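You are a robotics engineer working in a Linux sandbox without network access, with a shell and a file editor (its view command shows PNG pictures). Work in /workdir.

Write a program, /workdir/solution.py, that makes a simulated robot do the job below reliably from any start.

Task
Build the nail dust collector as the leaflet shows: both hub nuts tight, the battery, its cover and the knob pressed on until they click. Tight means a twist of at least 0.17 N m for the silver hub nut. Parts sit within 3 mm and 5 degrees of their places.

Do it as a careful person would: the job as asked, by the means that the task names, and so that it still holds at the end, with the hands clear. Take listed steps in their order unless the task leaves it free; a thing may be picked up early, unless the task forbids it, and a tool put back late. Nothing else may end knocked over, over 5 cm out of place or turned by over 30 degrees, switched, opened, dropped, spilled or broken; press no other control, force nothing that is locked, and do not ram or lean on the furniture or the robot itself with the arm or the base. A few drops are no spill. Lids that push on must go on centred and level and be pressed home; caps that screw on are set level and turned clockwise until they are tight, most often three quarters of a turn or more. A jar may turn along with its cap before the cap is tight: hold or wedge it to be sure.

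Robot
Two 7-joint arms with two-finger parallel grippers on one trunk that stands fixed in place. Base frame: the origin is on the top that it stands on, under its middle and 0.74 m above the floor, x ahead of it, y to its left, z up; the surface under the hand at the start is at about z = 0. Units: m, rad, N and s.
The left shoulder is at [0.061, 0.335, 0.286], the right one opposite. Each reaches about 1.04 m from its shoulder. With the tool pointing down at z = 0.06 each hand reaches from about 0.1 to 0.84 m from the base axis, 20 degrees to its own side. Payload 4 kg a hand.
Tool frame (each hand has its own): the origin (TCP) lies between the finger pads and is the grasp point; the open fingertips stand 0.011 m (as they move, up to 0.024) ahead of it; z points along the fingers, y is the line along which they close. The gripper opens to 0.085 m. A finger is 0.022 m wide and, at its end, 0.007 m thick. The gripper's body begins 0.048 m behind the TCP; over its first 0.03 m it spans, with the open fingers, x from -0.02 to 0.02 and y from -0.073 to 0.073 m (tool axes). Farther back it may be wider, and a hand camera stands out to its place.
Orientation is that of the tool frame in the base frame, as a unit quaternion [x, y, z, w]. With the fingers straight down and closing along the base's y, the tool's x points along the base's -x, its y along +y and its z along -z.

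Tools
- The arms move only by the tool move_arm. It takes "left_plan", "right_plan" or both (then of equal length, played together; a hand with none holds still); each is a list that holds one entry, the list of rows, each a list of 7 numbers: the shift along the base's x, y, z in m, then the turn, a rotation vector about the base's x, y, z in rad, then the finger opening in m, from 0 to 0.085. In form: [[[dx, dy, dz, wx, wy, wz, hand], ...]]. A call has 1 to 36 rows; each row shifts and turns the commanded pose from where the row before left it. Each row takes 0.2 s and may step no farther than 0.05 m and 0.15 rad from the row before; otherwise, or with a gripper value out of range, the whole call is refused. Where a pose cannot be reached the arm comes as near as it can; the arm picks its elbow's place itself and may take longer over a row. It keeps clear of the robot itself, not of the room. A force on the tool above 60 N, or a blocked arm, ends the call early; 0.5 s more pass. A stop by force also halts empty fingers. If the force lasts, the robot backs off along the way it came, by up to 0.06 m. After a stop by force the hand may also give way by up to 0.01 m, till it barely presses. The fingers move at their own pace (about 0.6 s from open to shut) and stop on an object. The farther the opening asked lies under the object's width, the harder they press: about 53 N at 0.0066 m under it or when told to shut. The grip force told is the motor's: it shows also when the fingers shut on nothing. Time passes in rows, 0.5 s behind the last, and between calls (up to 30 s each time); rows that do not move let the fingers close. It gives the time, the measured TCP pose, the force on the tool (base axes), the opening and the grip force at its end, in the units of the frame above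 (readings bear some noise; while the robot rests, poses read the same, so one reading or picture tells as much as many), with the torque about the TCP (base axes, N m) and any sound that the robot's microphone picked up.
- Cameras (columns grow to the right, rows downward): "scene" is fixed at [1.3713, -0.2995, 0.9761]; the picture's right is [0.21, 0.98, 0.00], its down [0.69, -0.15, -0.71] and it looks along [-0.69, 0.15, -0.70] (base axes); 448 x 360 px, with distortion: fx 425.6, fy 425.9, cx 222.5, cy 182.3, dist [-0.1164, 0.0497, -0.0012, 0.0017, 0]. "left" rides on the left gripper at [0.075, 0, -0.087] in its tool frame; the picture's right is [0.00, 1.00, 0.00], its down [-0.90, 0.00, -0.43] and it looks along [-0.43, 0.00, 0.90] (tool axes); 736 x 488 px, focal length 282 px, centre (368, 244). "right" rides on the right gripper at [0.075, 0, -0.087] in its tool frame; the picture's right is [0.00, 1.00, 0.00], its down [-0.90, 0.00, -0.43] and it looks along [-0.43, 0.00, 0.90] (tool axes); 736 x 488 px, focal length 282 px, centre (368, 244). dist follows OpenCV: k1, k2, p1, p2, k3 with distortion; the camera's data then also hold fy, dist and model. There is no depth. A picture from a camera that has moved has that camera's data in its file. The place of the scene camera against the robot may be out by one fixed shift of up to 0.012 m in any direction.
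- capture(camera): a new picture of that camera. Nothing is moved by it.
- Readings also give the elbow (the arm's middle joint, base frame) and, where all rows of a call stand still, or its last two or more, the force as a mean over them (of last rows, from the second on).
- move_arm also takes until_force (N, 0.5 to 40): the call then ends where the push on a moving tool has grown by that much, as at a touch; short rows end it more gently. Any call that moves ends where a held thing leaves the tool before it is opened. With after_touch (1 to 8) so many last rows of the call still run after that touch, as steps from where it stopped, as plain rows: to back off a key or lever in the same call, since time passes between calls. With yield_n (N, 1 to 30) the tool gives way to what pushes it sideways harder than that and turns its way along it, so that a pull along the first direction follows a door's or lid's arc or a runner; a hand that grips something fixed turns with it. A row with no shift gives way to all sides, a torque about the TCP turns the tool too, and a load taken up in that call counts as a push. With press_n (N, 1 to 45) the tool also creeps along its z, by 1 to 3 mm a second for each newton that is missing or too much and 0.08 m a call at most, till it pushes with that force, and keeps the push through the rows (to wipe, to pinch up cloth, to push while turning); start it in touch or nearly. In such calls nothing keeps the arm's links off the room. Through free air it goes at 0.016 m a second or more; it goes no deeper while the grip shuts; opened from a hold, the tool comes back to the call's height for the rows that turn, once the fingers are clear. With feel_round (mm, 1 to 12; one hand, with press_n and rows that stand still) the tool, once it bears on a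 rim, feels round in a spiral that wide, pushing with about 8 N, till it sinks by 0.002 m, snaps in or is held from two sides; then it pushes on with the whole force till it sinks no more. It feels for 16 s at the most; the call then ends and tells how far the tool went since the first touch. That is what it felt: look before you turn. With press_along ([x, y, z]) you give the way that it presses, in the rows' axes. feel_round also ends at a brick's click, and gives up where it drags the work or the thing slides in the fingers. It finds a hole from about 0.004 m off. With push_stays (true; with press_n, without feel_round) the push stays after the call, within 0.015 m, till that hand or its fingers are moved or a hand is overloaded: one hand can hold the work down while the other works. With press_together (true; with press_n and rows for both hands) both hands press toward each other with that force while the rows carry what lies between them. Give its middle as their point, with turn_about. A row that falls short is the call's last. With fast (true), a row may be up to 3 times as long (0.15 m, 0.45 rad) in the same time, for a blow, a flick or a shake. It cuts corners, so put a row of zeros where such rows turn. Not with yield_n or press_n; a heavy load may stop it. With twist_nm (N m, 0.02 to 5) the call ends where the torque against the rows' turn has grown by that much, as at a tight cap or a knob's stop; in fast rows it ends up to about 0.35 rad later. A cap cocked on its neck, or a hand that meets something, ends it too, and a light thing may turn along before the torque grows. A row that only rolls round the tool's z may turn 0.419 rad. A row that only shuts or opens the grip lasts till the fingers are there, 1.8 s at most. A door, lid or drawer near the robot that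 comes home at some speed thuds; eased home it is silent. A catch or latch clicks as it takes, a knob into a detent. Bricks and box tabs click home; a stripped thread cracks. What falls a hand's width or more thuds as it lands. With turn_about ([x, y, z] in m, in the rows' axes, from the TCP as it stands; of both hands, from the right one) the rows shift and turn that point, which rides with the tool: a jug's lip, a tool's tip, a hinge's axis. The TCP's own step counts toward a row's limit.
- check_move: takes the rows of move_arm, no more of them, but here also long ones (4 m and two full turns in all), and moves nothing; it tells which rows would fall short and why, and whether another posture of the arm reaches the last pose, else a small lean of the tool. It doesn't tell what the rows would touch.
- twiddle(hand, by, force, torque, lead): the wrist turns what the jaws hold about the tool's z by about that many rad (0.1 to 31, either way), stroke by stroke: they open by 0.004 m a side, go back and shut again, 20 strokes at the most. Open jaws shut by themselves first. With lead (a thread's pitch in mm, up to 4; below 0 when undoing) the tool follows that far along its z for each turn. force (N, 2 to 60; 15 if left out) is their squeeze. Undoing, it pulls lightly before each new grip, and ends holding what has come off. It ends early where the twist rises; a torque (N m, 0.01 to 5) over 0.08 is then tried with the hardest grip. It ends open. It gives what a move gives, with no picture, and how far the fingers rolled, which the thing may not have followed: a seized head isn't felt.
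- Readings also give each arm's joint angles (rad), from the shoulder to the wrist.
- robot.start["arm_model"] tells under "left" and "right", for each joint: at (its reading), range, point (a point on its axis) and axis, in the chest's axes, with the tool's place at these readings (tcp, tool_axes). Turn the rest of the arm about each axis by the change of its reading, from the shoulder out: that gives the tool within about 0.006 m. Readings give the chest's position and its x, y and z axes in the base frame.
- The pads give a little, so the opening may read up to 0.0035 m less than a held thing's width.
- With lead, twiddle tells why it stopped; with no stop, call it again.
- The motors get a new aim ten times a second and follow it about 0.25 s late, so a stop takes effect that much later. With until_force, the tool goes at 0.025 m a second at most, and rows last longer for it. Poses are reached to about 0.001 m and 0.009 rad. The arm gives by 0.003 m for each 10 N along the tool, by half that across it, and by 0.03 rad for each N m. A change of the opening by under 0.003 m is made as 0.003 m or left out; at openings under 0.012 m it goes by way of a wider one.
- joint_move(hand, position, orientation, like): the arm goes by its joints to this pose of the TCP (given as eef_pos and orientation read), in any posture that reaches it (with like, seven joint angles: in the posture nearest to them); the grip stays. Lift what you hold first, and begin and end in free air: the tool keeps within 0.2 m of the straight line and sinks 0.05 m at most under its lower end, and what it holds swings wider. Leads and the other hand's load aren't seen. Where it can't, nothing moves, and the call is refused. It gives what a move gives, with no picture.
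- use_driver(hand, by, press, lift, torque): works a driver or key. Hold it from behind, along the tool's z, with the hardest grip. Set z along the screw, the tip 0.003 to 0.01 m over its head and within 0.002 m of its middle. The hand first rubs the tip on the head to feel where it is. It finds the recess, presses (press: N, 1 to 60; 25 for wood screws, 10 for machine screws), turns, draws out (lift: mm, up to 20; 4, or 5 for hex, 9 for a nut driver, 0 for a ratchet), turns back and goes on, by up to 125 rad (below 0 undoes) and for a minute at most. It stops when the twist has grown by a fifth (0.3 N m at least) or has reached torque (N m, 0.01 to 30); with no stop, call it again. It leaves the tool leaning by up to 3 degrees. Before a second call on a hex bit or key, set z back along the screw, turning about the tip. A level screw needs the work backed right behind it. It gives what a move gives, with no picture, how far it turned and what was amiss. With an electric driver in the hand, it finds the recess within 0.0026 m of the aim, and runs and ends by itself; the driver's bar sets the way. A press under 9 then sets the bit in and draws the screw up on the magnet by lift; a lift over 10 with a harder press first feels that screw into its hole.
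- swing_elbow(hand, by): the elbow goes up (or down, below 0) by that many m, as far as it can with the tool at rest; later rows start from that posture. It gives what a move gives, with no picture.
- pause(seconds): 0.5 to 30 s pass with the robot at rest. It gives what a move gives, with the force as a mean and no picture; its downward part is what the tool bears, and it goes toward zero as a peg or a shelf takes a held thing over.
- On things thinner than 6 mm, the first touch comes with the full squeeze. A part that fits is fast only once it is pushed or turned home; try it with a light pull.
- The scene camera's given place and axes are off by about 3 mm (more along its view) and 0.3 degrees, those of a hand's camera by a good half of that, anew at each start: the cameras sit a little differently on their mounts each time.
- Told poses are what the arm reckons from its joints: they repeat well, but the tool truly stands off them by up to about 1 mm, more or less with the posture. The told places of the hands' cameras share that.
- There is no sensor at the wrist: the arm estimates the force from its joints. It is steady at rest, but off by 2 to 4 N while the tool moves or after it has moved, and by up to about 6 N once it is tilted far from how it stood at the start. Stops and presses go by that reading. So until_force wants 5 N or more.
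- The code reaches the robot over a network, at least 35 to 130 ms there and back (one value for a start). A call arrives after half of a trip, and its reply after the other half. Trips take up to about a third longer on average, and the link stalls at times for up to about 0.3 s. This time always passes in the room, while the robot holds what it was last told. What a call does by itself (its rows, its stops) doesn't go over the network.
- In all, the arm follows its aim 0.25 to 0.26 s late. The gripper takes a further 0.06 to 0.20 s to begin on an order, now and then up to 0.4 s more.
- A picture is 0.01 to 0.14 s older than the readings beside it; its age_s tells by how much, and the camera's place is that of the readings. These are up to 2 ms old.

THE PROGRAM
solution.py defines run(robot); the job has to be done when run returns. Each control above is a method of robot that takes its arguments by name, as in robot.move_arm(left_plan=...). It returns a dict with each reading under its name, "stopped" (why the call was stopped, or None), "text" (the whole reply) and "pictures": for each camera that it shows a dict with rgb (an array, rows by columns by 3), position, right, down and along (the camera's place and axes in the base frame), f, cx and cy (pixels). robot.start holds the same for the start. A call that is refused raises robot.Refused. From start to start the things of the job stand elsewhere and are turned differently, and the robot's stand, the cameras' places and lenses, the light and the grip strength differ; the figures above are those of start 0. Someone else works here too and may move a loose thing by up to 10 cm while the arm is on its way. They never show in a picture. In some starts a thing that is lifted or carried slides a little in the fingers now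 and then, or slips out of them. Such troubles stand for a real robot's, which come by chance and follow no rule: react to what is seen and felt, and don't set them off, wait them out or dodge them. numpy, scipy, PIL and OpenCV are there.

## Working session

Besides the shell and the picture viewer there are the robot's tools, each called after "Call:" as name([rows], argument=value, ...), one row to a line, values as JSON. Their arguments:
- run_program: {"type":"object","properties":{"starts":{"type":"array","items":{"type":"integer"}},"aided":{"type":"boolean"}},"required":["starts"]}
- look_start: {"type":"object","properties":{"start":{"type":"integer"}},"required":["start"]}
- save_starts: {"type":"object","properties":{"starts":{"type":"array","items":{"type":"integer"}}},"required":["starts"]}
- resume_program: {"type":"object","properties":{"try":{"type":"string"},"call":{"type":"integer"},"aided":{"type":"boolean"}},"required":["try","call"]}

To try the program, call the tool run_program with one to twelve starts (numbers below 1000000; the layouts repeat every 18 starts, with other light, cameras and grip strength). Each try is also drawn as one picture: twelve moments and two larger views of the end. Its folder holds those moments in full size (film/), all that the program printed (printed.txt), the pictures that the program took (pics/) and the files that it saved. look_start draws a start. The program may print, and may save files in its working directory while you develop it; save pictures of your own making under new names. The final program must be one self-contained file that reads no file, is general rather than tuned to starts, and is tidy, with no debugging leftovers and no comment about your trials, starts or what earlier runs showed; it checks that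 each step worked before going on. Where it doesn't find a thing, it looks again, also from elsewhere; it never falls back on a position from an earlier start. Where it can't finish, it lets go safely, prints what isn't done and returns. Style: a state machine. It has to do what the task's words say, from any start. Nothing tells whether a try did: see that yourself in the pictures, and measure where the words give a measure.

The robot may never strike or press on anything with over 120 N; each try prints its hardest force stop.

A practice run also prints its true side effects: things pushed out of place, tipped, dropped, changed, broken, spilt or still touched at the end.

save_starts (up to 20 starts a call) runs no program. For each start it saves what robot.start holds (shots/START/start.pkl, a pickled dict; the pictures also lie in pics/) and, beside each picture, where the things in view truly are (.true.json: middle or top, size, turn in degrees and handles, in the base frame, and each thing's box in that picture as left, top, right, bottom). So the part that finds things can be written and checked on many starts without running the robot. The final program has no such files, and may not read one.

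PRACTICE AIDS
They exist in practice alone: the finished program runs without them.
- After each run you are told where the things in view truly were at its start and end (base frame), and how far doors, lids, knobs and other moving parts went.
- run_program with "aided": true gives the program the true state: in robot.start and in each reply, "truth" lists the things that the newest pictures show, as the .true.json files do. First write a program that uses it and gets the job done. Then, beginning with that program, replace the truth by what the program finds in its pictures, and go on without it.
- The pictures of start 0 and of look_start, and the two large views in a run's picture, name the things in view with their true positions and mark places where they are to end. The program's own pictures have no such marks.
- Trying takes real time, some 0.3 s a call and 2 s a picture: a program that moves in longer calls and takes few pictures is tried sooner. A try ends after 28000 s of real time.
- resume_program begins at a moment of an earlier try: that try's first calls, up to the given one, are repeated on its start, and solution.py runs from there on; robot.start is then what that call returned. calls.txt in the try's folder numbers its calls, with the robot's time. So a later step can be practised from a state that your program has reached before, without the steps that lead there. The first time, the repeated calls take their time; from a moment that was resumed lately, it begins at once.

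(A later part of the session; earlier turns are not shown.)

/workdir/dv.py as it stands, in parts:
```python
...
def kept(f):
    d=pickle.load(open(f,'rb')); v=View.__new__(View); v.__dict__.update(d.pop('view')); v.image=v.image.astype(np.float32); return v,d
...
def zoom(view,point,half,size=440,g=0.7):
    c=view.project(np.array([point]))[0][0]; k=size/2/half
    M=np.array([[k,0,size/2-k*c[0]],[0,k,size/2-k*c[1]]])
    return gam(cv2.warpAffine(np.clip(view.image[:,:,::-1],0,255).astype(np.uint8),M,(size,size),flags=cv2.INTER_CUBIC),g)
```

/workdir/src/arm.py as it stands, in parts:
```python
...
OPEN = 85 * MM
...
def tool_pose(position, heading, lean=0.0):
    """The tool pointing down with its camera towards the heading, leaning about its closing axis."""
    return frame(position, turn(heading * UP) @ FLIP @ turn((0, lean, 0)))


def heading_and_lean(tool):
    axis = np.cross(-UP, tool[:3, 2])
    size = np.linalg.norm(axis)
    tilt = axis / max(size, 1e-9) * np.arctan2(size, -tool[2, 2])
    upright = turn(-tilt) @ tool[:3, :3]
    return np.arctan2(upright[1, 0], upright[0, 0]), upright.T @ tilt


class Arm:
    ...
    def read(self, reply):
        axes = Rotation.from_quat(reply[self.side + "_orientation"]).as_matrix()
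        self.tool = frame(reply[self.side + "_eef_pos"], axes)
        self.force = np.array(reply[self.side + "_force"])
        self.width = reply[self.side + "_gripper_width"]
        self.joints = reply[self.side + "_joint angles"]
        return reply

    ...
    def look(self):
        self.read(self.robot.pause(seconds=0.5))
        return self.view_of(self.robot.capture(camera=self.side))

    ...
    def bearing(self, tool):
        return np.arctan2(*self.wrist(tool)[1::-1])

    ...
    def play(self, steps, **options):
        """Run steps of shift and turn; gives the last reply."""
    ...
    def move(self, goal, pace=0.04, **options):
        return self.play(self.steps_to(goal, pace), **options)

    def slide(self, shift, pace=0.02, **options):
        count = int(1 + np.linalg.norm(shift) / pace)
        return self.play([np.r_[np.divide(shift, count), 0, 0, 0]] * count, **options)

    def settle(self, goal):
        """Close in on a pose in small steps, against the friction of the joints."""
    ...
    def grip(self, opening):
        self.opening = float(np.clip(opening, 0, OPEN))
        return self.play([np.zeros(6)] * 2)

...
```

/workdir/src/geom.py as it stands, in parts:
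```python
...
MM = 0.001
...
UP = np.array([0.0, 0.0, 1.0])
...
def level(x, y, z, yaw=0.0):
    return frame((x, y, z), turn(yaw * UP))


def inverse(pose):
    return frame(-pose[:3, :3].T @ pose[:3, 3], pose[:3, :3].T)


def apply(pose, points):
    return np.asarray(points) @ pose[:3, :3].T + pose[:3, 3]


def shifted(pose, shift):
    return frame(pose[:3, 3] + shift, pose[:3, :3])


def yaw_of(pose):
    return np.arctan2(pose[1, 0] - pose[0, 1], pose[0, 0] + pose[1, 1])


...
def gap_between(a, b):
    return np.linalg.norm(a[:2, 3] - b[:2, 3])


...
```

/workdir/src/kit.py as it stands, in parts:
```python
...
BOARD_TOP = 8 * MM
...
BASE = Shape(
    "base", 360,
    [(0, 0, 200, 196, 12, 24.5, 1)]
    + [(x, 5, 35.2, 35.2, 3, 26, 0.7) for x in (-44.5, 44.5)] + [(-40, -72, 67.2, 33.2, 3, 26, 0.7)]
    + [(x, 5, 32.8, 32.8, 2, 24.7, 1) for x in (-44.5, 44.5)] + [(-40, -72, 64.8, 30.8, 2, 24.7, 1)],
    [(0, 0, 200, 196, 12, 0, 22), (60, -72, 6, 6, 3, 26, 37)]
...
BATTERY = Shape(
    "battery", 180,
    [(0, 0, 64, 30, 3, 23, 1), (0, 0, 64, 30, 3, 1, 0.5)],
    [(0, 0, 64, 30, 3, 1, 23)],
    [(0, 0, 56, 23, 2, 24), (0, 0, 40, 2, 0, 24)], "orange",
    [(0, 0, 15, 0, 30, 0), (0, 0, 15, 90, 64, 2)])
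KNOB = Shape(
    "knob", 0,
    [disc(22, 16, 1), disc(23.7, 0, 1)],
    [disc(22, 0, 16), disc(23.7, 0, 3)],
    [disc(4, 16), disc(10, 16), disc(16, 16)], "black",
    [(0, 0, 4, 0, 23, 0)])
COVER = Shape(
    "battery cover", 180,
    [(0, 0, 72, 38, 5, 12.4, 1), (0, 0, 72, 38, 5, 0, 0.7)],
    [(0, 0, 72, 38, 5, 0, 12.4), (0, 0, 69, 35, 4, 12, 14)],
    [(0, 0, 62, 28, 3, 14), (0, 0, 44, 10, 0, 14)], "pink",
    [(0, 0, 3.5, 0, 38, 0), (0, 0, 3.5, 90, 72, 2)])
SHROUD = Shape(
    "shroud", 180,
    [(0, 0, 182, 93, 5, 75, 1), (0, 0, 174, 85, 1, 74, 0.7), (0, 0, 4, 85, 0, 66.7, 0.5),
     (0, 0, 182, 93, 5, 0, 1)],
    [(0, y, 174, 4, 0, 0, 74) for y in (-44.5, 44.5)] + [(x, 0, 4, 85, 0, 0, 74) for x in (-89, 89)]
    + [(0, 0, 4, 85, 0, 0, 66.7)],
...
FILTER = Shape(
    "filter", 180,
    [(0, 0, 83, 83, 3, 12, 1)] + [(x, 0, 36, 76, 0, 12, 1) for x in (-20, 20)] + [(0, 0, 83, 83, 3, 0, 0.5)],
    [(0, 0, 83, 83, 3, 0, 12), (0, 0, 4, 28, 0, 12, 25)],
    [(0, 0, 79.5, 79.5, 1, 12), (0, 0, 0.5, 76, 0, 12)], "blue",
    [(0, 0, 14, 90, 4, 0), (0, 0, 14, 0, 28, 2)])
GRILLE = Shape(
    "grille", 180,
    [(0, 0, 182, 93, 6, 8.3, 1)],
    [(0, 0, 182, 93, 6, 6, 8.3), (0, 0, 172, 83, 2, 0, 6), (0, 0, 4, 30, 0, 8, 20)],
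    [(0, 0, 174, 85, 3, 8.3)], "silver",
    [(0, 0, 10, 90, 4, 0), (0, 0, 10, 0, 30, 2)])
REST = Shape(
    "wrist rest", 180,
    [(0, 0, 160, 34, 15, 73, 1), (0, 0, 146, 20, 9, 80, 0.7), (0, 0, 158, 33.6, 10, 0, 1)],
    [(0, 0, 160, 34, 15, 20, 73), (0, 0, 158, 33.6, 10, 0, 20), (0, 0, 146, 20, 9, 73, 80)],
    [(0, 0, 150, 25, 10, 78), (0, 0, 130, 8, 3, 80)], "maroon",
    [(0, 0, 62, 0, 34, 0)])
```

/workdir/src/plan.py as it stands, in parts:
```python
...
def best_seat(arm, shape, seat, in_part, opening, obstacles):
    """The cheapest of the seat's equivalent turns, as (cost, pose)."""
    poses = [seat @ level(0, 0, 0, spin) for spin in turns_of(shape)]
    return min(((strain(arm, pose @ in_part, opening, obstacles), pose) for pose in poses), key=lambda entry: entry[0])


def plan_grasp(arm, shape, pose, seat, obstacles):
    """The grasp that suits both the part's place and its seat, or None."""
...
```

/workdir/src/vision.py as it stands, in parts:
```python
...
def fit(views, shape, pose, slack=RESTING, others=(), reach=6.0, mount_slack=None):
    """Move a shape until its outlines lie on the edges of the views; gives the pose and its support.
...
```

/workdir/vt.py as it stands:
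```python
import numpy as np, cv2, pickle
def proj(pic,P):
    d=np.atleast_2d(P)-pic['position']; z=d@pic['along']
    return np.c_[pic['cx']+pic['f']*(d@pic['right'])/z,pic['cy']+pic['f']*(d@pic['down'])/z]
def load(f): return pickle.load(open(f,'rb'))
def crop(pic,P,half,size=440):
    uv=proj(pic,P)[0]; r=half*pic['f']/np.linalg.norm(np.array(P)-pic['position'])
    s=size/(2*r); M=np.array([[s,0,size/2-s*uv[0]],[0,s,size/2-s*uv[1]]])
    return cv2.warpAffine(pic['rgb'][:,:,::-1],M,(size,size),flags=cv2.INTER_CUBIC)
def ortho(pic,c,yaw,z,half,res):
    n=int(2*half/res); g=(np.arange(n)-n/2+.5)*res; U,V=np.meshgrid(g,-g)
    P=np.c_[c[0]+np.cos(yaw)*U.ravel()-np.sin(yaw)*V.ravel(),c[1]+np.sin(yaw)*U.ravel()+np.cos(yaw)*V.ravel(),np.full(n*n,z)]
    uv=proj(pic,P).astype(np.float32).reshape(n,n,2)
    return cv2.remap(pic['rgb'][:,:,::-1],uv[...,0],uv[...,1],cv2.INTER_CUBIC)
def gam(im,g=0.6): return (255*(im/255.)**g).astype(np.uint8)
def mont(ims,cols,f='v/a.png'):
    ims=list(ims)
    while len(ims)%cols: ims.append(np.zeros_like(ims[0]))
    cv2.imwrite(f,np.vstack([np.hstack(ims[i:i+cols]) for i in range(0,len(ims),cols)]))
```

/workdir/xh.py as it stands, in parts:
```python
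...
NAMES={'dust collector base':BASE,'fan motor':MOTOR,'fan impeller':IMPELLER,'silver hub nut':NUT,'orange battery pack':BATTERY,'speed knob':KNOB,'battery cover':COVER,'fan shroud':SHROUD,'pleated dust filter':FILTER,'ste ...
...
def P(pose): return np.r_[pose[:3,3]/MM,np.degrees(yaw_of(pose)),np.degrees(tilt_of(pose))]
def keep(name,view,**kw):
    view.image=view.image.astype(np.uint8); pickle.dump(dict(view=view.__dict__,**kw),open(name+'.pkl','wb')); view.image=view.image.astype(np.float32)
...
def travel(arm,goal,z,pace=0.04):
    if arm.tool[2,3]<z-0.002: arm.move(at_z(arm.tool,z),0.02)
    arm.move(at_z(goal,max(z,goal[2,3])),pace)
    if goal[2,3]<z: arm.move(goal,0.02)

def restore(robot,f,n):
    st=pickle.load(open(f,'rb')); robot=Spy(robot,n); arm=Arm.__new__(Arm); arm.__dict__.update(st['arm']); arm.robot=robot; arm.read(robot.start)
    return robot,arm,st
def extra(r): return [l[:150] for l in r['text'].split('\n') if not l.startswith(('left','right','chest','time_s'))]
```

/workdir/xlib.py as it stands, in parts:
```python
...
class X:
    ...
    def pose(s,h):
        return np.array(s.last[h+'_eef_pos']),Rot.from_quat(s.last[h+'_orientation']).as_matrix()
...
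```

```bash
cd /workdir; cut -c1-230 runs/009_start0/printed.txt | head -34; ls -la --time-style=full-iso runs/009_start0 | head
```

```text
back t 235.4 7 p [ 524.5 -144.5   97.1] F [0.1 0.9 1.3] tz -0.02 w 0.0337 0.0 q3,q7 -1.223 1.808 h 2.98 []
grip t 236.6 10 p [ 524.5 -144.4   96.8] F [0.2 0.6 2.1] tz 0.03 w 0.0248 20.0 q3,q7 -1.22 1.808 h 2.98 []
stroke t 241.7 32 p [ 524.3 -144.3   95.5] F [ 0.2 -0.5  1.6] tz 0.02 w 0.0236 16.5 q3,q7 1.117 -2.264 h -2.62 []
back t 247.9 37 p [ 525.  -144.9   95.6] F [0.5 0.4 1.1] tz -0.01 w 0.0324 0.0 q3,q7 -1.173 1.836 h 2.99 []
grip t 249.0 41 p [ 524.9 -144.5   95.2] F [0.6 0.5 1.6] tz -0.04 w 0.0239 15.7 q3,q7 -1.169 1.834 h 2.99 []
stroke t 252.9 57 p [ 524.3 -144.4   94.7] F [-0.2  0.5  2.7] tz -0.06 w 0.0239 15.6 q3,q7 -0.002 -0.009 h 0.37 ['stopped in row 7 (right hand): the torque grew by the amount asked; the commanded pose is now the measured one']
back t 256.9 60 p [ 524.5 -144.9   94.8] F [0.2 1.5 0.9] tz 0.05 w 0.0324 0.0 q3,q7 -1.203 1.81 h 2.98 []
grip t 258.0 63 p [ 524.5 -144.6   94.6] F [0.2 1.6 1.1] tz 0.02 w 0.0239 19.4 q3,q7 -1.201 1.81 h 2.98 []
stroke t 262.9 85 p [ 524.4 -144.5   93.8] F [-2.   0.   1.4] tz 0.05 w 0.0239 18.5 q3,q7 1.199 -2.211 h -2.61 []
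back t 269.0 90 p [ 524.9 -144.8   93.1] F [-1.3  1.9  3.1] tz -0.05 w 0.032 0.1 q3,q7 -1.122 1.855 h 2.99 []
grip t 270.2 93 p [ 524.9 -144.7   93.9] F [-0.9  1.7  4.8] tz -0.11 w 0.0239 15.8 q3,q7 -1.121 1.857 h 2.99 []
stroke t 271.2 97 p [ 524.7 -144.7   93.9] F [0.  2.3 3.2] tz -0.06 w 0.0239 15.7 q3,q7 -1.004 1.744 h 2.8 ['stopped in row 2 (right hand): the torque grew by the amount asked; the commanded pose is now the measured one']
total 13.81123957477141
back t 274.9 105 p [ 525.3 -144.8   93.8] F [-0.3  1.1  2.3] tz 0.1 w 0.0324 0.1 q3,q7 -1.585 2.489 h -2.48 []
grip t 276.2 108 p [ 524.9 -144.7   93.6] F [-1.1  1.5  2. ] tz 0.05 w 0.0248 53.3 q3,q7 -1.583 2.487 h -2.48 []
step t 277.4 112 p [ 525.  -144.6   93.6] F [-1.2  2.3  2.1] tz 0.0 w 0.0248 52.9 q3,q7 -1.576 2.433 h -2.54 []
step t 278.6 116 p [ 524.9 -144.6   93.6] F [-1.9  1.8  1.5] tz 0.03 w 0.0248 52.8 q3,q7 -1.567 2.372 h -2.6 []
step t 279.7 120 p [ 524.9 -144.6   93.6] F [0.7 1.2 2.3] tz -0.02 w 0.0248 53.1 q3,q7 -1.56 2.316 h -2.66 []
step t 280.9 124 p [ 524.9 -144.6   93.6] F [-0.5  1.   1.5] tz 0.03 w 0.0248 53.0 q3,q7 -1.552 2.255 h -2.72 []
step t 282.1 129 p [ 524.9 -144.6   93.6] F [-0.8  0.8  1.4] tz -0.02 w 0.0248 52.6 q3,q7 -1.557 2.194 h -2.78 []
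step t 283.3 134 p [ 524.8 -144.6   93.6] F [-0.2  0.9  1.2] tz -0.02 w 0.0248 53.0 q3,q7 -1.548 2.135 h -2.84 []
step t 284.5 138 p [ 524.8 -144.6   93.6] F [-0.5  1.   3. ] tz -0.07 w 0.0248 52.6 q3,q7 -1.539 2.075 h -2.9 []
step t 285.6 142 p [ 524.8 -144.6   93.6] F [-1.8  0.8  1. ] tz -0.1 w 0.0248 52.3 q3,q7 -1.532 2.025 h -2.95 []
step t 286.8 146 p [ 524.8 -144.6   93.6] F [-0.1  1.6  1.8] tz -0.04 w 0.0248 52.6 q3,q7 -1.522 1.963 h -3.02 []
step t 288.0 150 p [ 524.8 -144.6   93.5] F [-0.1  2.3  2.5] tz -0.06 w 0.0248 52.8 q3,q7 -1.527 1.899 h -3.08 []
step t 289.2 156 p [ 524.8 -144.6   93.5] F [-1.4  1.4  2.2] tz 0.04 w 0.0248 52.7 q3,q7 -1.518 1.84 h 3.14 []
step t 290.3 160 p [ 524.8 -144.7   93.5] F [-1.5  1.6  1.3] tz -0.01 w 0.0248 53.0 q3,q7 -1.51 1.785 h 3.08 []
step t 291.5 164 p [ 524.8 -144.7   93.5] F [-1.   0.5  1.9] tz -0.02 w 0.0248 52.9 q3,q7 -1.503 1.731 h 3.03 []
step t 292.7 168 p [ 524.8 -144.7   93.5] F [0.9 1.3 1.9] tz 0.01 w 0.0248 53.0 q3,q7 -1.492 1.667 h 2.96 []
step t 293.9 172 p [ 524.8 -144.7   93.5] F [-1.   1.4  1.7] tz 0.01 w 0.0248 52.5 q3,q7 -1.496 1.613 h 2.91 []
step t 295.0 176 p [ 524.8 -144.7   93.5] F [0.  2.  2.6] tz 0.0 w 0.0248 52.3 q3,q7 -1.485 1.552 h 2.84 []
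total 3596
drwxr-xr-x  4 agent agent    4096 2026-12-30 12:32:20.316561656 +0000 .
drwxr-xr-x 10 agent agent    4096 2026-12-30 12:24:47.876545120 +0000 ..
-rw-r--r--  1 agent agent    4157 1970-01-01 00:00:00.000000000 +0000 calls.txt
drwxr-xr-x  2 agent agent    4096 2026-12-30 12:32:20.304561656 +0000 film
-rw-r--r--  1 agent agent 1431454 1970-01-01 00:00:00.000000000 +0000 film.png
-rw-r--r--  1 agent agent   20884 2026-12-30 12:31:27.960559743 +0000 log.txt
-rw-r--r--  1 agent agent 1078188 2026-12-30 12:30:10.095811549 +0000 n1.pkl
-rw-r--r--  1 agent agent 1078188 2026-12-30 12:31:27.964382557 +0000 n2.pkl
drwxr-xr-x  2 agent agent    4096 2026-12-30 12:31:27.950376668 +0000 pics
```

```bash
cd /workdir; sed -i 's/\[(0, 0, 62, 0, 34, 0)\])/[(0, 0, 67, 0, 34, 0)])/' src/kit.py; cat > x7.py <<'EOF'
import time
STEPS=[None]*6+[(BATTERY,(-40,-72),26),(KNOB,(60,-72),37),(COVER,(-40,-72),None),(SHROUD,(0,5),34),(FILTER,(-44.5,5),101),(FILTER,(44.5,5),101),(GRILLE,(0,5),101),(REST,(0,76),42)]
def run(robot):
    robot,arm,st=restore(robot,'/workdir/v/st6.pkl',220)
    base=st['base']; by={s.name:s for s in NAMES.values()}; world=[[by[n],p,d] for n,p,d in st['world']]; seated=st['seated']
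    T0=time.time()
    def rep(tag,r): print(tag,robot.n,'t',r['time_s'],round(time.time()-T0),'p',apply(inverse(base),arm.tool[:3,3])/MM,'F',arm.force,'tz',r['right_ft_torque'][2],'w',arm.width,r['right_gripper_force'],extra(r))
    for x,torques in ((44.5,(0.25,0.25,0.35)),(-44.5,(0.3,))):
        p=apply(base,np.array([x,5,58+2+23.7])*MM); goal=tool_pose(p,arm.bearing(tool_pose(p,0)))
        arm.opening=0.036; travel(arm,shifted(goal,0.02*UP),0.13); arm.grip(0.036); arm.move(goal,0.01); arm.settle(goal)
        for tq in torques:
            rep(f'TW{tq}',arm.read(robot.twiddle(hand='right',by=6.0,force=15,torque=tq,lead=1.0)))
            arm.move(goal,0.01); arm.settle(goal)
        if x<0:
            rep('grip',arm.grip(0.012))
            for i in range(24):
                r=arm.play([np.r_[0,0,0,0,0,-0.025]]+[np.zeros(6)]*2); print('  ',i,round(heading_and_lean(arm.tool)[0],3),r['right_ft_torque'][2],extra(r))
            arm.grip(0.036)
        arm.slide(0.04*UP); arm.grip(OPEN)
        v=arm.look(); b2,s=fit([v],BASE,base,reach=8); print('base',P(b2)-P(base),round(s,2)); base=b2; keep(f'nut_{x>0}',v,base=base)
    for k,(shape,xy,entry) in list(enumerate(STEPS))[6:]:
        pickle.dump(dict(n=robot.n,arm={a:b for a,b in arm.__dict__.items() if a!='robot'},base=base,world=[(w[0].name,w[1],w[2]) for w in world],k=k,seated=seated),open(f'state_{k}.pkl','wb'))
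        if entry is None: entry=seated[BATTERY.name]+24
        w=[w for w in world if w[0] is shape and not w[2]][0]
        others=[(BASE,base)]+[(o[0],o[1]) for o in world if o is not w]
        low={BATTERY:12,KNOB:28,COVER:26,SHROUD:26,FILTER:74,GRILLE:95,REST:40}[shape]
        seat=base@level(xy[0]*MM,xy[1]*MM,low*MM)
        g=plan_grasp(arm,shape,w[1],seat,others)
        if g is None: print('NO GRASP',shape.name); g=plan_grasp(arm,shape,w[1],seat,[])
        print('==',k,shape.name,'call',robot.n,'cost',round(g.cost,2),g.width)
        safe=0.17
        arm.opening=OPEN
        travel(arm,shifted(w[1]@g.tool,0.06*UP),safe)
        v=arm.look(); pose,s=fit([v],shape,w[1],others=others,reach=6)
        if shape.period==0: pose=level(*pose[:3,3],yaw_of(w[1]))
        print('seen',P(pose),P(pose)-P(w[1]),round(s,2)); keep(f'pick_{k}',v,pose=pose)
        arm.grip(g.ajar)
        arm.move(shifted(pose@g.tool,0.022*UP),0.02)
        r=arm.move(pose@g.tool,0.005,until_force=10); arm.settle(pose@g.tool)
        arm.grip(max(0,g.width-7*MM)); print('grip',r['stopped'],arm.width,robot.last['right_gripper_force'],arm.force,P(inverse(pose@g.tool)@arm.tool))
        held=inverse(arm.tool)@pose; held[1,3]=inverse(g.tool)[1,3]
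        arm.slide(0.02*UP,0.01); v=arm.look(); keep(f'held_{k}',v,held=held); print('lifted',arm.force,arm.width)
        seat=best_seat(arm,shape,seat,inverse(held),g.ajar,others)[1] if shape is not REST else best_seat(arm,shape,seat,inverse(held),g.ajar,[])[1]
        rel=inverse(base)@seat; rel[2,3]=entry*MM
        travel(arm,shifted(base@rel,0.012*UP)@inverse(held),0.14+(inverse(held))[2,3],0.03)
        v=arm.look(); b2,s=fit([v],BASE,base,others=others[1:]+[(shape,v.tool@held)],reach=4); print('base',P(b2)-P(base),round(s,2))
        h2,s2=fit([v],shape,v.tool@held,reach=4); print('held',P(h2)-P(v.tool@held),round(s2,2)); keep(f'over_{k}',v,held=held,base=b2)
        if s>.6 and gap_between(b2,base)<1.2*MM: base=b2
        goal=shifted(base@rel,0.002*UP)@inverse(held); arm.settle(goal); print('settled',(arm.tool[:3,3]-goal[:3,3])/MM)
        z=lambda: (inverse(base)@arm.tool@held)[2,3]/MM
        depth=z()-low+(12 if shape is not REST else -0)+(0 if shape is not REST else 2.5)
        r=arm.slide(-depth*MM*UP,0.002,until_force=10)
        print('down',extra(r),'z',round(z(),1),arm.force,(arm.tool[:2,3]-goal[:2,3])/MM)
        keep(f'down_{k}',arm.look(),held=held,base=base); print('   z',round(z(),1),arm.force)
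        seated[shape.name]=z(); w[1]=arm.tool@held; w[2]=True
        arm.grip(g.ajar); print('open',arm.force)
        arm.slide(0.04*UP)
        if shape in (BATTERY,KNOB,COVER,REST):
            top=apply(w[1],shape.top*UP)
            arm.grip(0); t=tool_pose(top+(0.0243+0.004)*UP,heading_and_lean(arm.tool)[0]); arm.move(t,0.02); arm.settle(t)
            z=lambda: apply(inverse(base),arm.tool[:3,3])[2]/MM-24.3-shape.top/MM
            r=arm.slide(-0.02*UP,0.0015,until_force=6); print('touch',round(z(),1),arm.force,extra(r))
            for i in range(14):
                r=arm.play([np.r_[0,0,-0.0015,0,0,0]]+[np.zeros(6)]*2); print('   press',round(z(),1),arm.force,extra(r))
                if arm.force[2]>(42 if shape is not REST else 12): break
            arm.slide(0.03*UP,0.01); arm.move(shifted(t,0.0*UP),0.01)
            r=arm.slide(-0.02*UP,0.0015,until_force=6); print('touch again',round(z(),1),arm.force,extra(r))
            seated[shape.name]=z(); w[1][2,3]=BOARD_TOP+z()*MM
            arm.slide(0.04*UP)
        arm.slide(0.02*UP); arm.grip(OPEN); keep(f'after_{k}',arm.look(),base=base,pose=w[1])
    arm.slide(0.1*UP); keep('end',arm.look(),base=base)
    print('end call',robot.n,round(time.time()-T0))
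EOF
cat src/geom.py src/kit.py src/vision.py src/search.py src/arm.py src/plan.py xh.py x7.py > solution.py; python -c "import solution"
```

```text
(no output)
```

Call:
resume_program(try="008_start0", call=220)

```text
start 0: the program ran to its end; ended at 1169 s after 424 calls; force stops 0; side effects: none; picture: runs/010_start0/film.png
truly, at the start (base frame, m): dust collector base middle [0.495, -0.11, 0.029], turned 137.0 degrees; fan motor middle [0.483, 0.145, 0.037], turned 143.0 degrees; fan impeller middle [0.425, 0.062, 0.018], turned 137.0 degrees; pleated dust filter middle [0.342, -0.025, 0.021], turned 137.0 degrees; fan motor middle [0.424, 0.2, 0.037], turned 128.0 degrees; fan impeller middle [0.348, 0.134, 0.018], turned 157.0 degrees; pleated dust filter middle [0.264, 0.049, 0.021], turned 137.0 degrees; fan shroud middle [0.624, -0.301, 0.046], turned 137.0 degrees; steel grille middle [0.771, -0.142, 0.018], turned 137.0 degrees; wrist rest middle [0.699, -0.218, 0.048], turned 137.0 degrees; silver hub nut middle [0.64, -0.059, 0.014], turned 137.0 degrees; silver hub nut middle [0.57, -0.002, 0.014], turned 119.0 degrees; orange battery pack middle [0.667, -0.009, 0.02], turned 137.0 degrees; battery cover middle [0.584, 0.07, 0.015], turned 137.0 degrees; speed knob middle [0.52, 0.06, 0.016], turned -57.0 degrees; dust collector board middle [0.538, -0.065, 0.004], turned 137.0 degrees
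truly, at the end (base frame, m): dust collector base middle [0.496, -0.11, 0.029], turned 137.0 degrees; pleated dust filter middle [0.524, -0.144, 0.095], turned 136.0 degrees; pleated dust filter middle [0.46, -0.082, 0.095], turned 135.0 degrees; fan shroud middle [0.493, -0.113, 0.072], turned 136.0 degrees; steel grille middle [0.493, -0.113, 0.113], turned 136.0 degrees; wrist rest middle [0.444, -0.165, 0.074], turned 137.0 degrees; battery cover middle [0.575, -0.085, 0.044], turned 137.0 degrees; speed knob middle [0.502, -0.016, 0.042], turned -58.0 degrees; dust collector leaflet middle [0.226, -0.218, 0.133], turned 132.0 degrees; dust collector board middle [0.538, -0.065, 0.004], turned 137.0 degrees
.54 -0.14  0.11]
lifted [-0.7  1.5  0.5] 0.004
base [ 0.18 -0.19 -0.   -0.17 -0.  ] 0.96
held [-0.05  0.12  0.   -0.13 -0.  ] 0.89
settled [-0.27  0.06 -0.29]
down ["stopped in row 20 (right hand): the force on the tool changed by as much as was asked; the commanded pose now lies on the row's line, as far along as "] z 73.8 [-1.4  2.   2.2] [-0.07  0.66]
   z 73.8 [-1.2  2.   2. ]
open [-1.3  2.1  1.7]
== 11 filter call 526 cost 0.0 0.004
seen [263.78  49.7    8.   136.28   0.  ] [-0.22  0.7   0.   -0.72  0.  ] 0.94
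grip None 0.004 48.8 [-0.7  2.4  1.8] [-0.42  0.15 -0.04  0.49  0.41]
lifted [-0.9  1.8 -0.8] 0.004
base [-0.3  -0.09 -0.    0.05  0.  ] 0.95
held [-0.03  0.22  0.   -0.88 -0.  ] 0.87
settled [ 0.45  0.62 -0.2 ]
down ["stopped in row 19 (right hand): the force on the tool changed by as much as was asked; the commanded pose now lies on the row's line, as far along as "] z 73.9 [-0.1 -0.2  3.9] [0.25 0.32]
   z 73.9 [-0.1 -0.3  3.7]
open [-0.1 -0.1  2.9]
== 12 grille call 561 cost 1.0 0.004
seen [ 770.62 -142.09    8.    136.22    0.  ] [-0.38 -0.09  0.   -0.78  0.  ] 0.88
grip None 0.0059 51.9 [-1.3  1.5  1.8] [-0.02  0.14 -0.04  0.08  0.14]
lifted [ 0.6  1.8 -0.7] 0.0059
base [ 0.12  0.3  -0.    0.08  0.  ] 0.97
held [ 1.68 -0.55 -0.   -0.43  0.  ] 0.71
settled [ 0.46 -0.79 -0.2 ]
down ["stopped in row 6 (right hand): the force on the tool changed by as much as was asked; the commanded pose now lies on the row's line, as far along as t"] z 97.5 [0.1 2.  1.9] [ 0.36 -0.29]
   z 97.5 [-0.3  1.8  2.3]
open [0.  1.9 1.7]
== 13 wrist rest call 591 cost 0.0 0.034
seen [ 699.02 -218.27    8.    136.36    0.  ] [ 0.02 -0.27 -0.   -0.64  0.  ] 0.77
grip None 0.034 51.5 [-0.6  0.7  1.4] [ 0.16 -0.24 -0.46 -0.06  0.26]
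lifted [ 0.   1.1 -2.2] 0.034
base [ 0.87 -0.17 -0.   -0.17 -0.  ] 1.0
held [-0.04  0.13 -0.    0.   -0.  ] 0.59
settled [-0.12 -0.18 -0.2 ]
down [] z 37.5 [0.2 0.1 2.5] [0.08 0.22]
   z 37.8 [ 0.2 -0.2  2.5]
open [ 0.1 -0.4  3.5]
touch 25.6 [0.5 1.3 2.8] ["stopped in row 14 (right hand): the force on the tool changed by as much as was asked; the commanded pose now lies on the row's line, as far along as "]
   press 25.5 [0.3 1.1 5.3] []
   press 25.5 [-1.2  0.6  9.5] []
   press 25.5 [-1.7  0.2 11.5] []
   press 25.4 [-2.8  0.  15.4] []
touch again 25.6 [-1.   0.   2.8] ["stopped in row 14 (right hand): the force on the tool changed by as much as was asked; the commanded pose now lies on the row's line, as far along as "]
end call 644 721
```

```bash
cd /workdir; sed 's/the force on the tool changed.*along as/../' runs/010_start0/printed.txt | cut -c1-260 | head -150
```

```text
TW0.25 230 t 624.0 38 p [43.88  5.04 83.8 ] F [0.6 2.2 1.2] tz -0.03 w 0.0367 0.0 ['fingers rolled: 1.833', 'strokes: 3', 'stopped: the twist at the wrist rose to the torque asked for']
TW0.25 237 t 644.2 61 p [44.61  6.16 83.7 ] F [1.1 0.4 2.1] tz -0.1 w 0.0373 0.0 ['fingers rolled: 0.035', 'strokes: 2', 'stopped: the twist at the wrist rose to the torque asked for']
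TW0.35 243 t 661.9 84 p [44.52  5.1  84.1 ] F [-0.2  0.6  1. ] tz -0.06 w 0.036 0.0 ['fingers rolled: 0.052', 'strokes: 2', 'stopped: the twist at the wrist rose to the torque asked for']
base [-0.08 -0.04 -0.   -0.1   0.  ] 0.72
TW0.3 253 t 687.2 119 p [-44.85   5.11  83.1 ] F [0.1 0.5 1.3] tz 0.0 w 0.0376 0.1 ['fingers rolled: 2.059', 'strokes: 3', 'stopped: the twist at the wrist rose to the torque asked for']
grip 260 t 697.8 127 p [-44.07   5.02  84.3 ] F [-0.2  0.6  2. ] tz 0.02 w 0.0248 52.8 []
   0 0.36 0.02 []
   1 0.336 0.0 []
   2 0.315 0.2 []
   3 0.291 0.21 []
   4 0.265 0.23 []
   5 0.237 0.19 []
   6 0.208 0.16 []
   7 0.184 0.09 []
   8 0.162 0.05 []
   9 0.134 -0.01 []
   10 0.104 -0.07 []
   11 0.082 -0.04 []
   12 0.058 0.01 []
   13 0.034 0.09 []
   14 0.012 0.13 []
   15 -0.008 0.2 []
   16 -0.032 0.28 []
   17 -0.058 0.3 []
   18 -0.078 0.34 []
   19 -0.102 0.32 []
   20 -0.128 0.35 []
   21 -0.154 0.39 []
   22 -0.178 0.39 []
   23 -0.2 0.39 []
base [0.59 0.3  0.   0.03 0.  ] 0.68
== 6 battery call 289 cost 2.0 0.064
seen [667.15  -8.42   8.   136.53   0.  ] [ 0.15  0.58 -0.   -0.47  0.  ] 0.94
grip None 0.0641 51.7 [1.3 0.6 1.3] [-0.08 -0.41 -0.73 -0.14  0.11]
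lifted [-0.5  2.6 -0.6] 0.0641
base [-0.54  0.16 -0.    0.06 -0.  ] 0.89
held [-0.27 -0.06  0.   -0.19  0.  ] 0.88
settled [0.09 0.34 0.4 ]
down ["stopped in row 8 (right hand): .. t"] z 21.0 [-1.  -0.2  2.1] [-0.01 -0.16]
   z 21.0 [-0.7 -0.2  2. ]
open [-0.2  0.1  1.7]
touch 22.0 [-1.7  0.2  1.6] ["stopped in row 4 (right hand): .. t"]
   press 22.0 [-1.7  0.2  3.6] []
   press 22.0 [-3.  -0.5  6.7] []
   press 21.9 [-3.6 -0.8  8.3] []
   press 21.6 [-4.5 -1.2 11.2] []
   press 21.2 [-5.1 -1.3 13.1] []
   press 18.3 [-3.8 -1.1 11.3] []
   press 18.3 [-4.8 -1.7 14.3] []
   press 18.3 [-5.3 -1.9 15.9] []
   press 18.1 [-6.2 -2.5 18.8] []
   press 17.8 [-6.9 -2.8 20.3] []
   press 17.8 [-6.8 -1.9 21.7] []
   press 17.6 [-8.3 -3.9 25.5] []
   press 17.3 [-7.9 -2.8 26.2] []
   press 17.3 [-8.6 -3.  28.5] []
touch again 17.1 [-0.8  0.3  4.4] ["stopped in row 9 (right hand): .. t"]
== 7 knob call 349 cost 0.0 0.023
seen [520.36  60.33   8.   -57.     0.  ] [0.36 0.33 0.   0.   0.  ] 0.86
grip None 0.0239 51.3 [-0.6  1.   5.7] [ 0.68 -0.24 -0.26 -0.35  0.23]
lifted [-1.2  0.9 -1.1] 0.0239
base [-0.43  0.09 -0.   -0.01  0.  ] 0.94
held [ 0.17  0.3  -0.    9.35 -0.  ] 0.89
settled [-0.06  0.04 -0.6 ]
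down ["stopped in row 11 (right hand): .. "] z 27.5 [-0.7  1.9  3. ] [0.14 0.04]
   z 27.5 [-0.6  2.   2.7]
open [-0.6  1.6  2. ]
touch 26.9 [-0.9  0.4  3.9] ["stopped in row 8 (right hand): .. t"]
   press 26.9 [-0.9  0.4  5.3] []
   press 26.8 [-1.5  0.6  8.4] []
   press 26.7 [-1.5 -0.7 10.2] []
   press 26.6 [-2.4 -1.6 13.8] []
   press 26.6 [-2.4 -1.  15.1] []
   press 26.5 [-3.9 -2.9 18.9] []
   press 26.5 [-4.  -2.2 20.3] []
   press 26.4 [-5.  -2.9 23.7] []
   press 26.4 [-5.6 -3.3 25.5] []
   press 26.4 [-6.  -3.6 27.3] []
   press 25.8 [-6.7 -4.4 29.9] ['heard: snap']
   press 25.8 [-7.8 -5.9 33. ] []
   press 25.8 [-8.4 -6.4 34.9] []
   press 25.8 [-9.2 -7.1 38.4] []
touch again 26.1 [-0.1  1.9  4. ] ["stopped in row 7 (right hand): .. t"]
== 8 battery cover call 408 cost 2.0 0.07200000000000001
seen [583.82  70.37   8.   136.09   0.  ] [-0.18  0.37 -0.   -0.91  0.  ] 0.79
grip None 0.0716 41.4 [-1.9  0.7 -0.1] [-0.63  0.45  0.04  0.04  0.36]
lifted [-0.4 -0.2 -0.9] 0.0716
base [ 0.73  0.47  0.   -0.14  0.  ] 0.95
held [-0.52 -0.24 -0.    0.14 -0.  ] 0.9
settled [-0.59 -0.12 -0.19]
down ["stopped in row 11 (right hand): .. "] z 30.4 [0.7 1.  3.7] [-0.39 -0.12]
   z 30.3 [0.7 1.  3.9]
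open [0.7 1.  2.9]
touch 28.8 [0.8 0.1 2.7] ["stopped in row 8 (right hand): .. t"]
   press 28.7 [ 0.  -0.6  5.1] []
   press 28.6 [-0.5 -0.7  6.9] []
   press 28.6 [-0.9 -1.1  8.4] []
   press 28.5 [-2.  -1.7 11.7] []
   press 28.5 [-2.7 -2.  13.3] []
   press 28.4 [-3.8 -2.5 16.6] []
   press 28.5 [-4.4 -2.9 18.3] []
   press 28.5 [-4.  -3.5 21. ] []
   press 28.4 [-4.1 -2.5 22.3] []
   press 28.3 [-4.9 -3.  25.4] []
   press 28.3 [-5.2 -3.4 26.9] []
   press 28.1 [-5.7 -3.6 28.4] []
   press 27.5 [-5.9 -4.7 31.6] []
   press 27.4 [-6.6 -4.9 33.6] []
touch again 28.0 [-0.7  0.7  3.7] ["stopped in row 8 (right hand): .. t"]
== 9 shroud call 466 cost 0.0 0.004
seen [ 623.68 -300.49    8.    136.37    0.  ] [-0.32  0.51  0.   -0.63  0.  ] 0.89
grip None 0.004 49.6 [-0.1  0.7  1.1] [ 0.08 -0.19  0.06 -0.15  0.41]
lifted [-0.2  0.6 -0.9] 0.004
base [ 0.2  -0.43 -0.    0.14  0.  ] 0.94
held [ 0.11  0.29  0.   -0.17  0.  ] 0.85
settled [ 0.22  0.12 -0.1 ]
down ["stopped in row 8 (right hand): .. t"] z 26.1 [0.3 1.8 1.9] [ 0.62 -0.18]
   z 26.1 [-0.4  1.2  1.9]
open [-0.5  1.2  3. ]
== 10 filter call 499 cost 0.0 0.004
seen [342.42 -24.83   8.   136.27   0.  ] [ 0.42  0.17  0.   -0.73  0.  ] 0.91
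grip None 0.004 48.1 [0.1 0.6 1.4] [ 0.01 -0.17 -0.54 -0.14  0.11]
lifted [-0.7  1.5  0.5] 0.004
base [ 0.18 -0.19 -0.   -0.17 -0.  ] 0.96
held [-0.05  0.12  0.   -0.13 -0.  ] 0.89
settled [-0.27  0.06 -0.29]
down ["stopped in row 20 (right hand): .. "] z 73.8 [-1.4  2.   2.2] [-0.07  0.66]
   z 73.8 [-1.2  2.   2. ]
open [-1.3  2.1  1.7]
== 11 filter call 526 cost 0.0 0.004
seen [263.78  49.7    8.   136.28   0.  ] [-0.22  0.7   0.   -0.72  0.  ] 0.94
grip None 0.004 48.8 [-0.7  2.4  1.8] [-0.42  0.15 -0.04  0.49  0.41]
lifted [-0.9  1.8 -0.8] 0.004
base [-0.3  -0.09 -0.    0.05  0.  ] 0.95
held [-0.03  0.22  0.   -0.88 -0.  ] 0.87
settled [ 0.45  0.62 -0.2 ]
down ["stopped in row 19 (right hand): .. "] z 73.9 [-0.1 -0.2  3.9] [0.25 0.32]
   z 73.9 [-0.1 -0.3  3.7]
open [-0.1 -0.1  2.9]
== 12 grille call 561 cost 1.0 0.004
seen [ 770.62 -142.09    8.    136.22    0.  ] [-0.38 -0.09  0.   -0.78  0.  ] 0.88
grip None 0.0059 51.9 [-1.3  1.5  1.8] [-0.02  0.14 -0.04  0.08  0.14]
lifted [ 0.6  1.8 -0.7] 0.0059
base [ 0.12  0.3  -0.    0.08  0.  ] 0.97
held [ 1.68 -0.55 -0.   -0.43  0.  ] 0.71
settled [ 0.46 -0.79 -0.2 ]
down ["stopped in row 6 (right hand): .. t"] z 97.5 [0.1 2.  1.9] [ 0.36 -0.29]
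   z 97.5 [-0.3  1.8  2.3]
open [0.  1.9 1.7]
== 13 wrist rest call 591 cost 0.0 0.034
```

View /workdir/runs/010_start0/film.png

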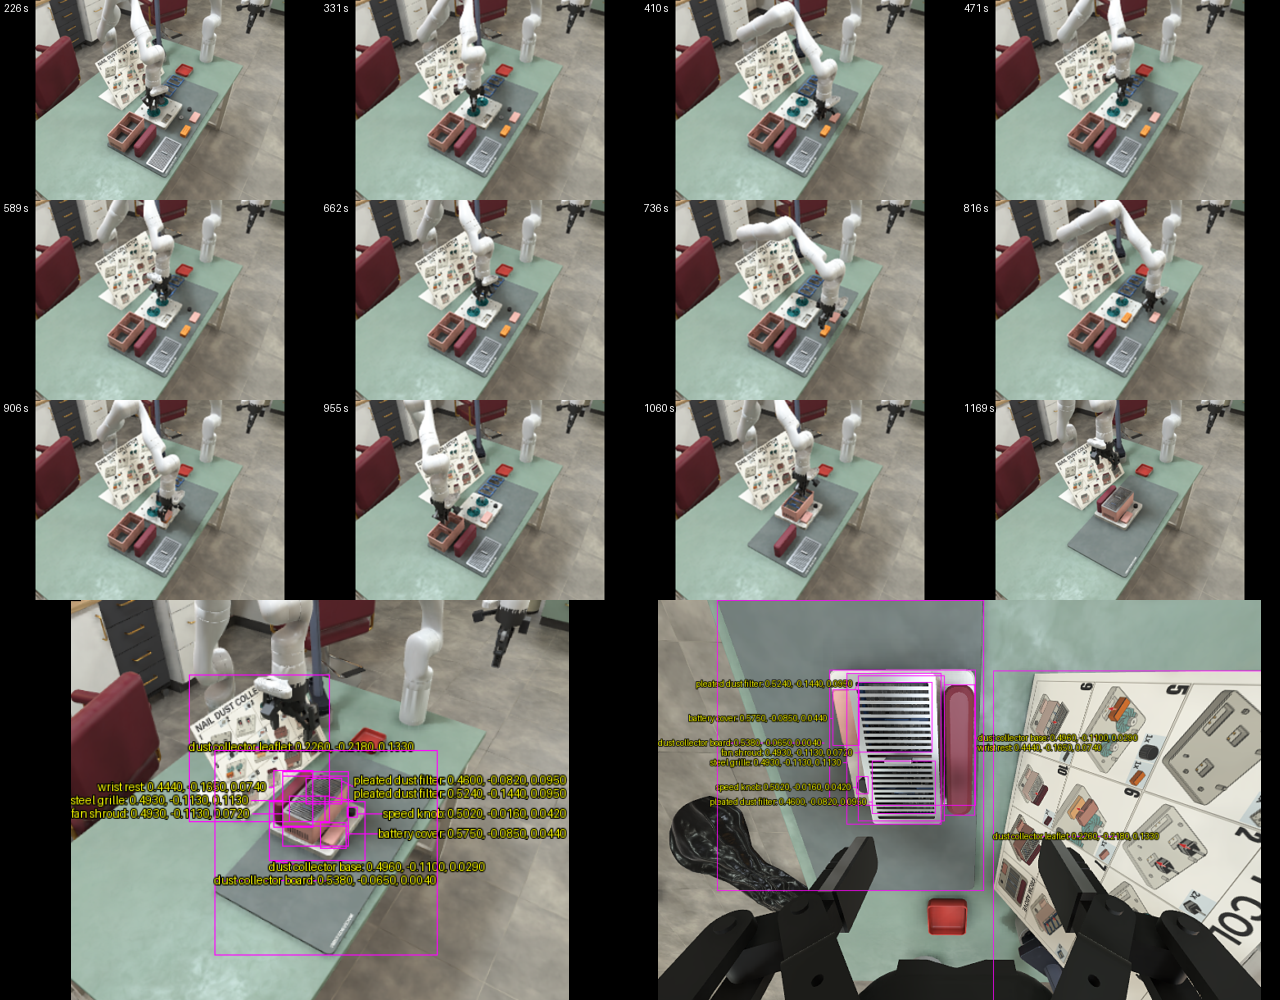

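```bash
cd /workdir; python - <<'EOF'
exec(open('dv.py').read())
ims=[]
for n in ('held_6','over_6','down_6','after_6','held_8','over_8','down_8','after_8','after_7'):
    v,d=kept(f'runs/010_start0/{n}.pkl')
    p=apply(d['base'],[-0.04,-0.072,0.03]) if 'base' in d and n!='after_7' else v.tool[:3,3]-0.03*UP
    if n=='after_7': p=apply(d['base'],[0.02,-0.072,0.03])
    ims.append(zoom(v,p,130))
mont(ims,3)
EOF
```

```text
(no output)
```

View /workdir/v/a.png

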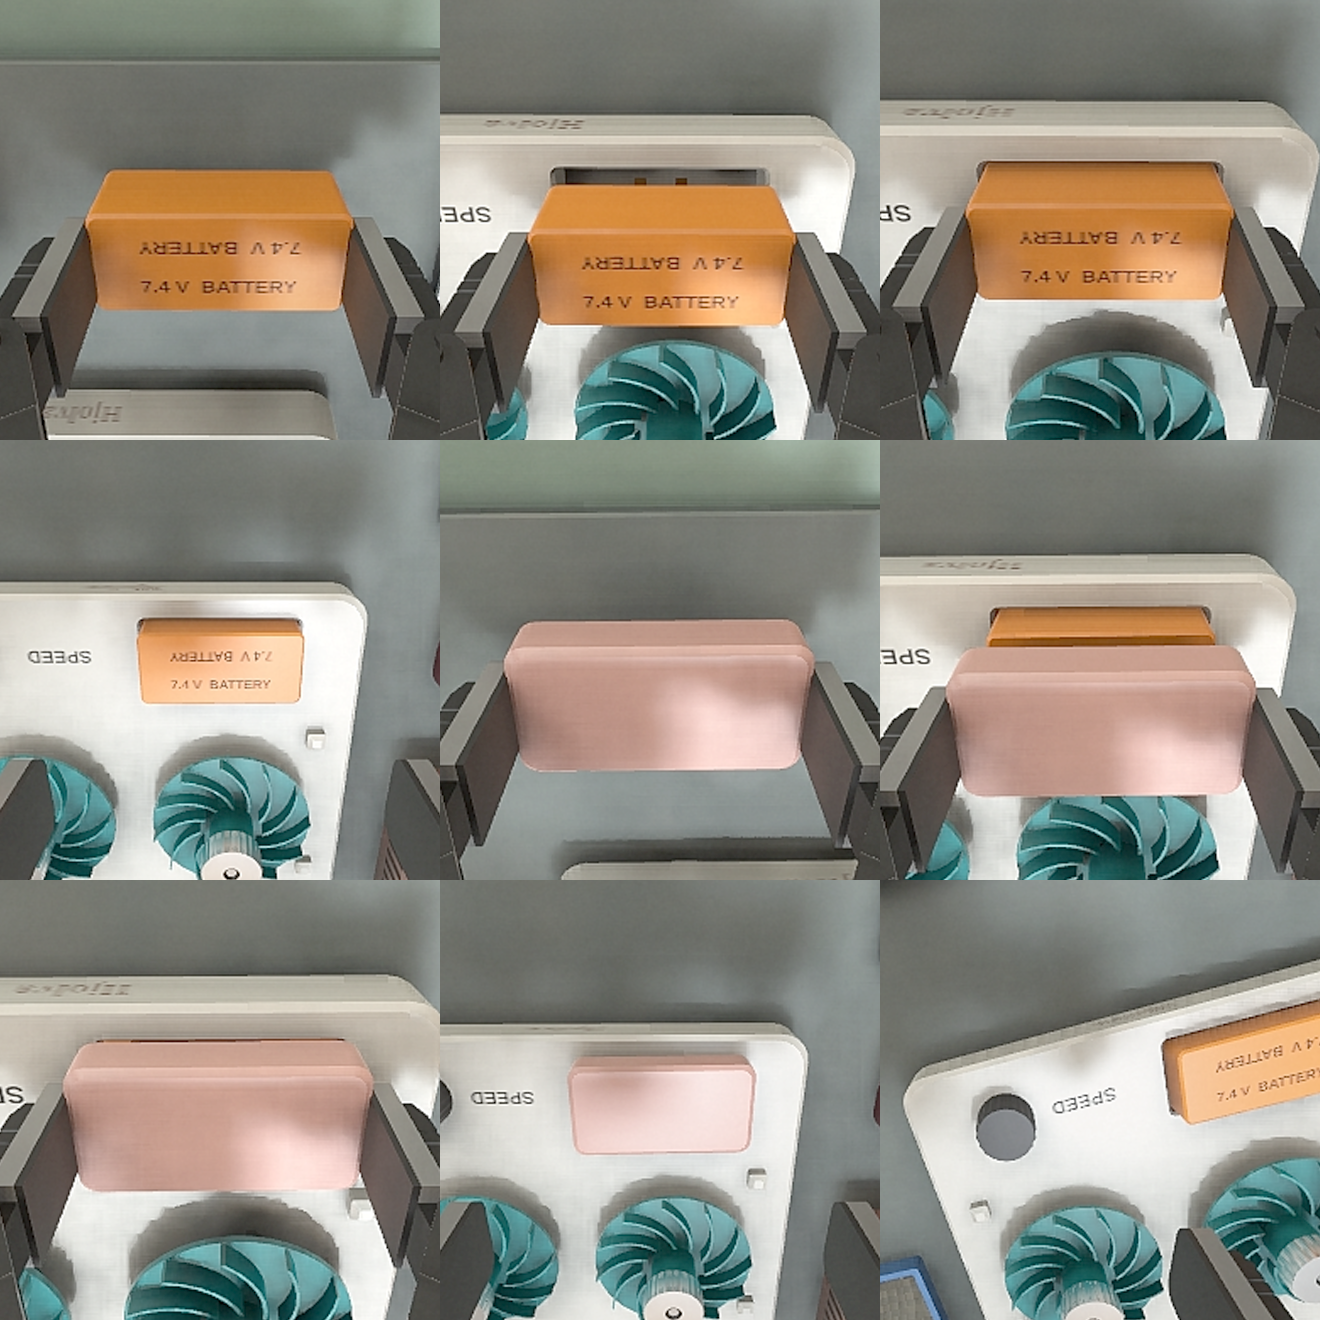

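```bash
cd /workdir; python - <<'EOF'
s=open('x7.py').read()
a=s.index("    for x,torques in"); b=s.index("    for k,(shape,xy,entry)")
s=s[:a]+'''    def tr(*names):
        arm.look(); return [(t['name'][-6:],t['centre'],t['yaw'],t['tilt']) for t in robot.last['truth'] if any(n in t['name'] for n in names)]
    for x,torques in ((44.5,(0.17,0.25,0.32,0.45,0.7,1.1)),):
        p=apply(base,np.array([x,5,58+2+23.7])*MM); goal=tool_pose(p,arm.bearing(tool_pose(p,0)))
        arm.opening=0.036; travel(arm,shifted(goal,0.02*UP),0.13); arm.grip(0.036); arm.move(goal,0.01); arm.settle(goal)
        print(tr('nut','base'))
        for tq in torques:
            rep(f'TW{tq}',arm.read(robot.twiddle(hand='right',by=4.0 if tq<.2 else 1.5,force=15,torque=tq,lead=1.0)))
            print('     ',tr('nut','base','motor'))
            arm.move(goal,0.01)
        arm.slide(0.04*UP); arm.grip(OPEN)
        v=arm.look(); b2,s=fit([v],BASE,base,reach=10); print('base',P(b2)-P(base),round(s,2)); base=b2
'''+s[b:]
s=s.replace("list(enumerate(STEPS))[6:]","list(enumerate(STEPS))[6:9]")
a=s.index("            for i in range(14):"); b=s.index("            arm.slide(0.03*UP,0.01)")
s=s[:a]+'''            for f in (15,22,30,37,45):
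                r=arm.play([np.zeros(6)]*8,press_n=f); print('   press',f,r['time_s'],round(z(),1),arm.force,extra(r))
                if 'heard' in r: print(repr(r['heard']))
            print(tr('battery','knob'))
'''+s[b:]
open('x8.py','w').write(s)
EOF
cat src/geom.py src/kit.py src/vision.py src/search.py src/arm.py src/plan.py xh.py x8.py > solution.py; python -c "import solution"
```

```text
(no output)
```

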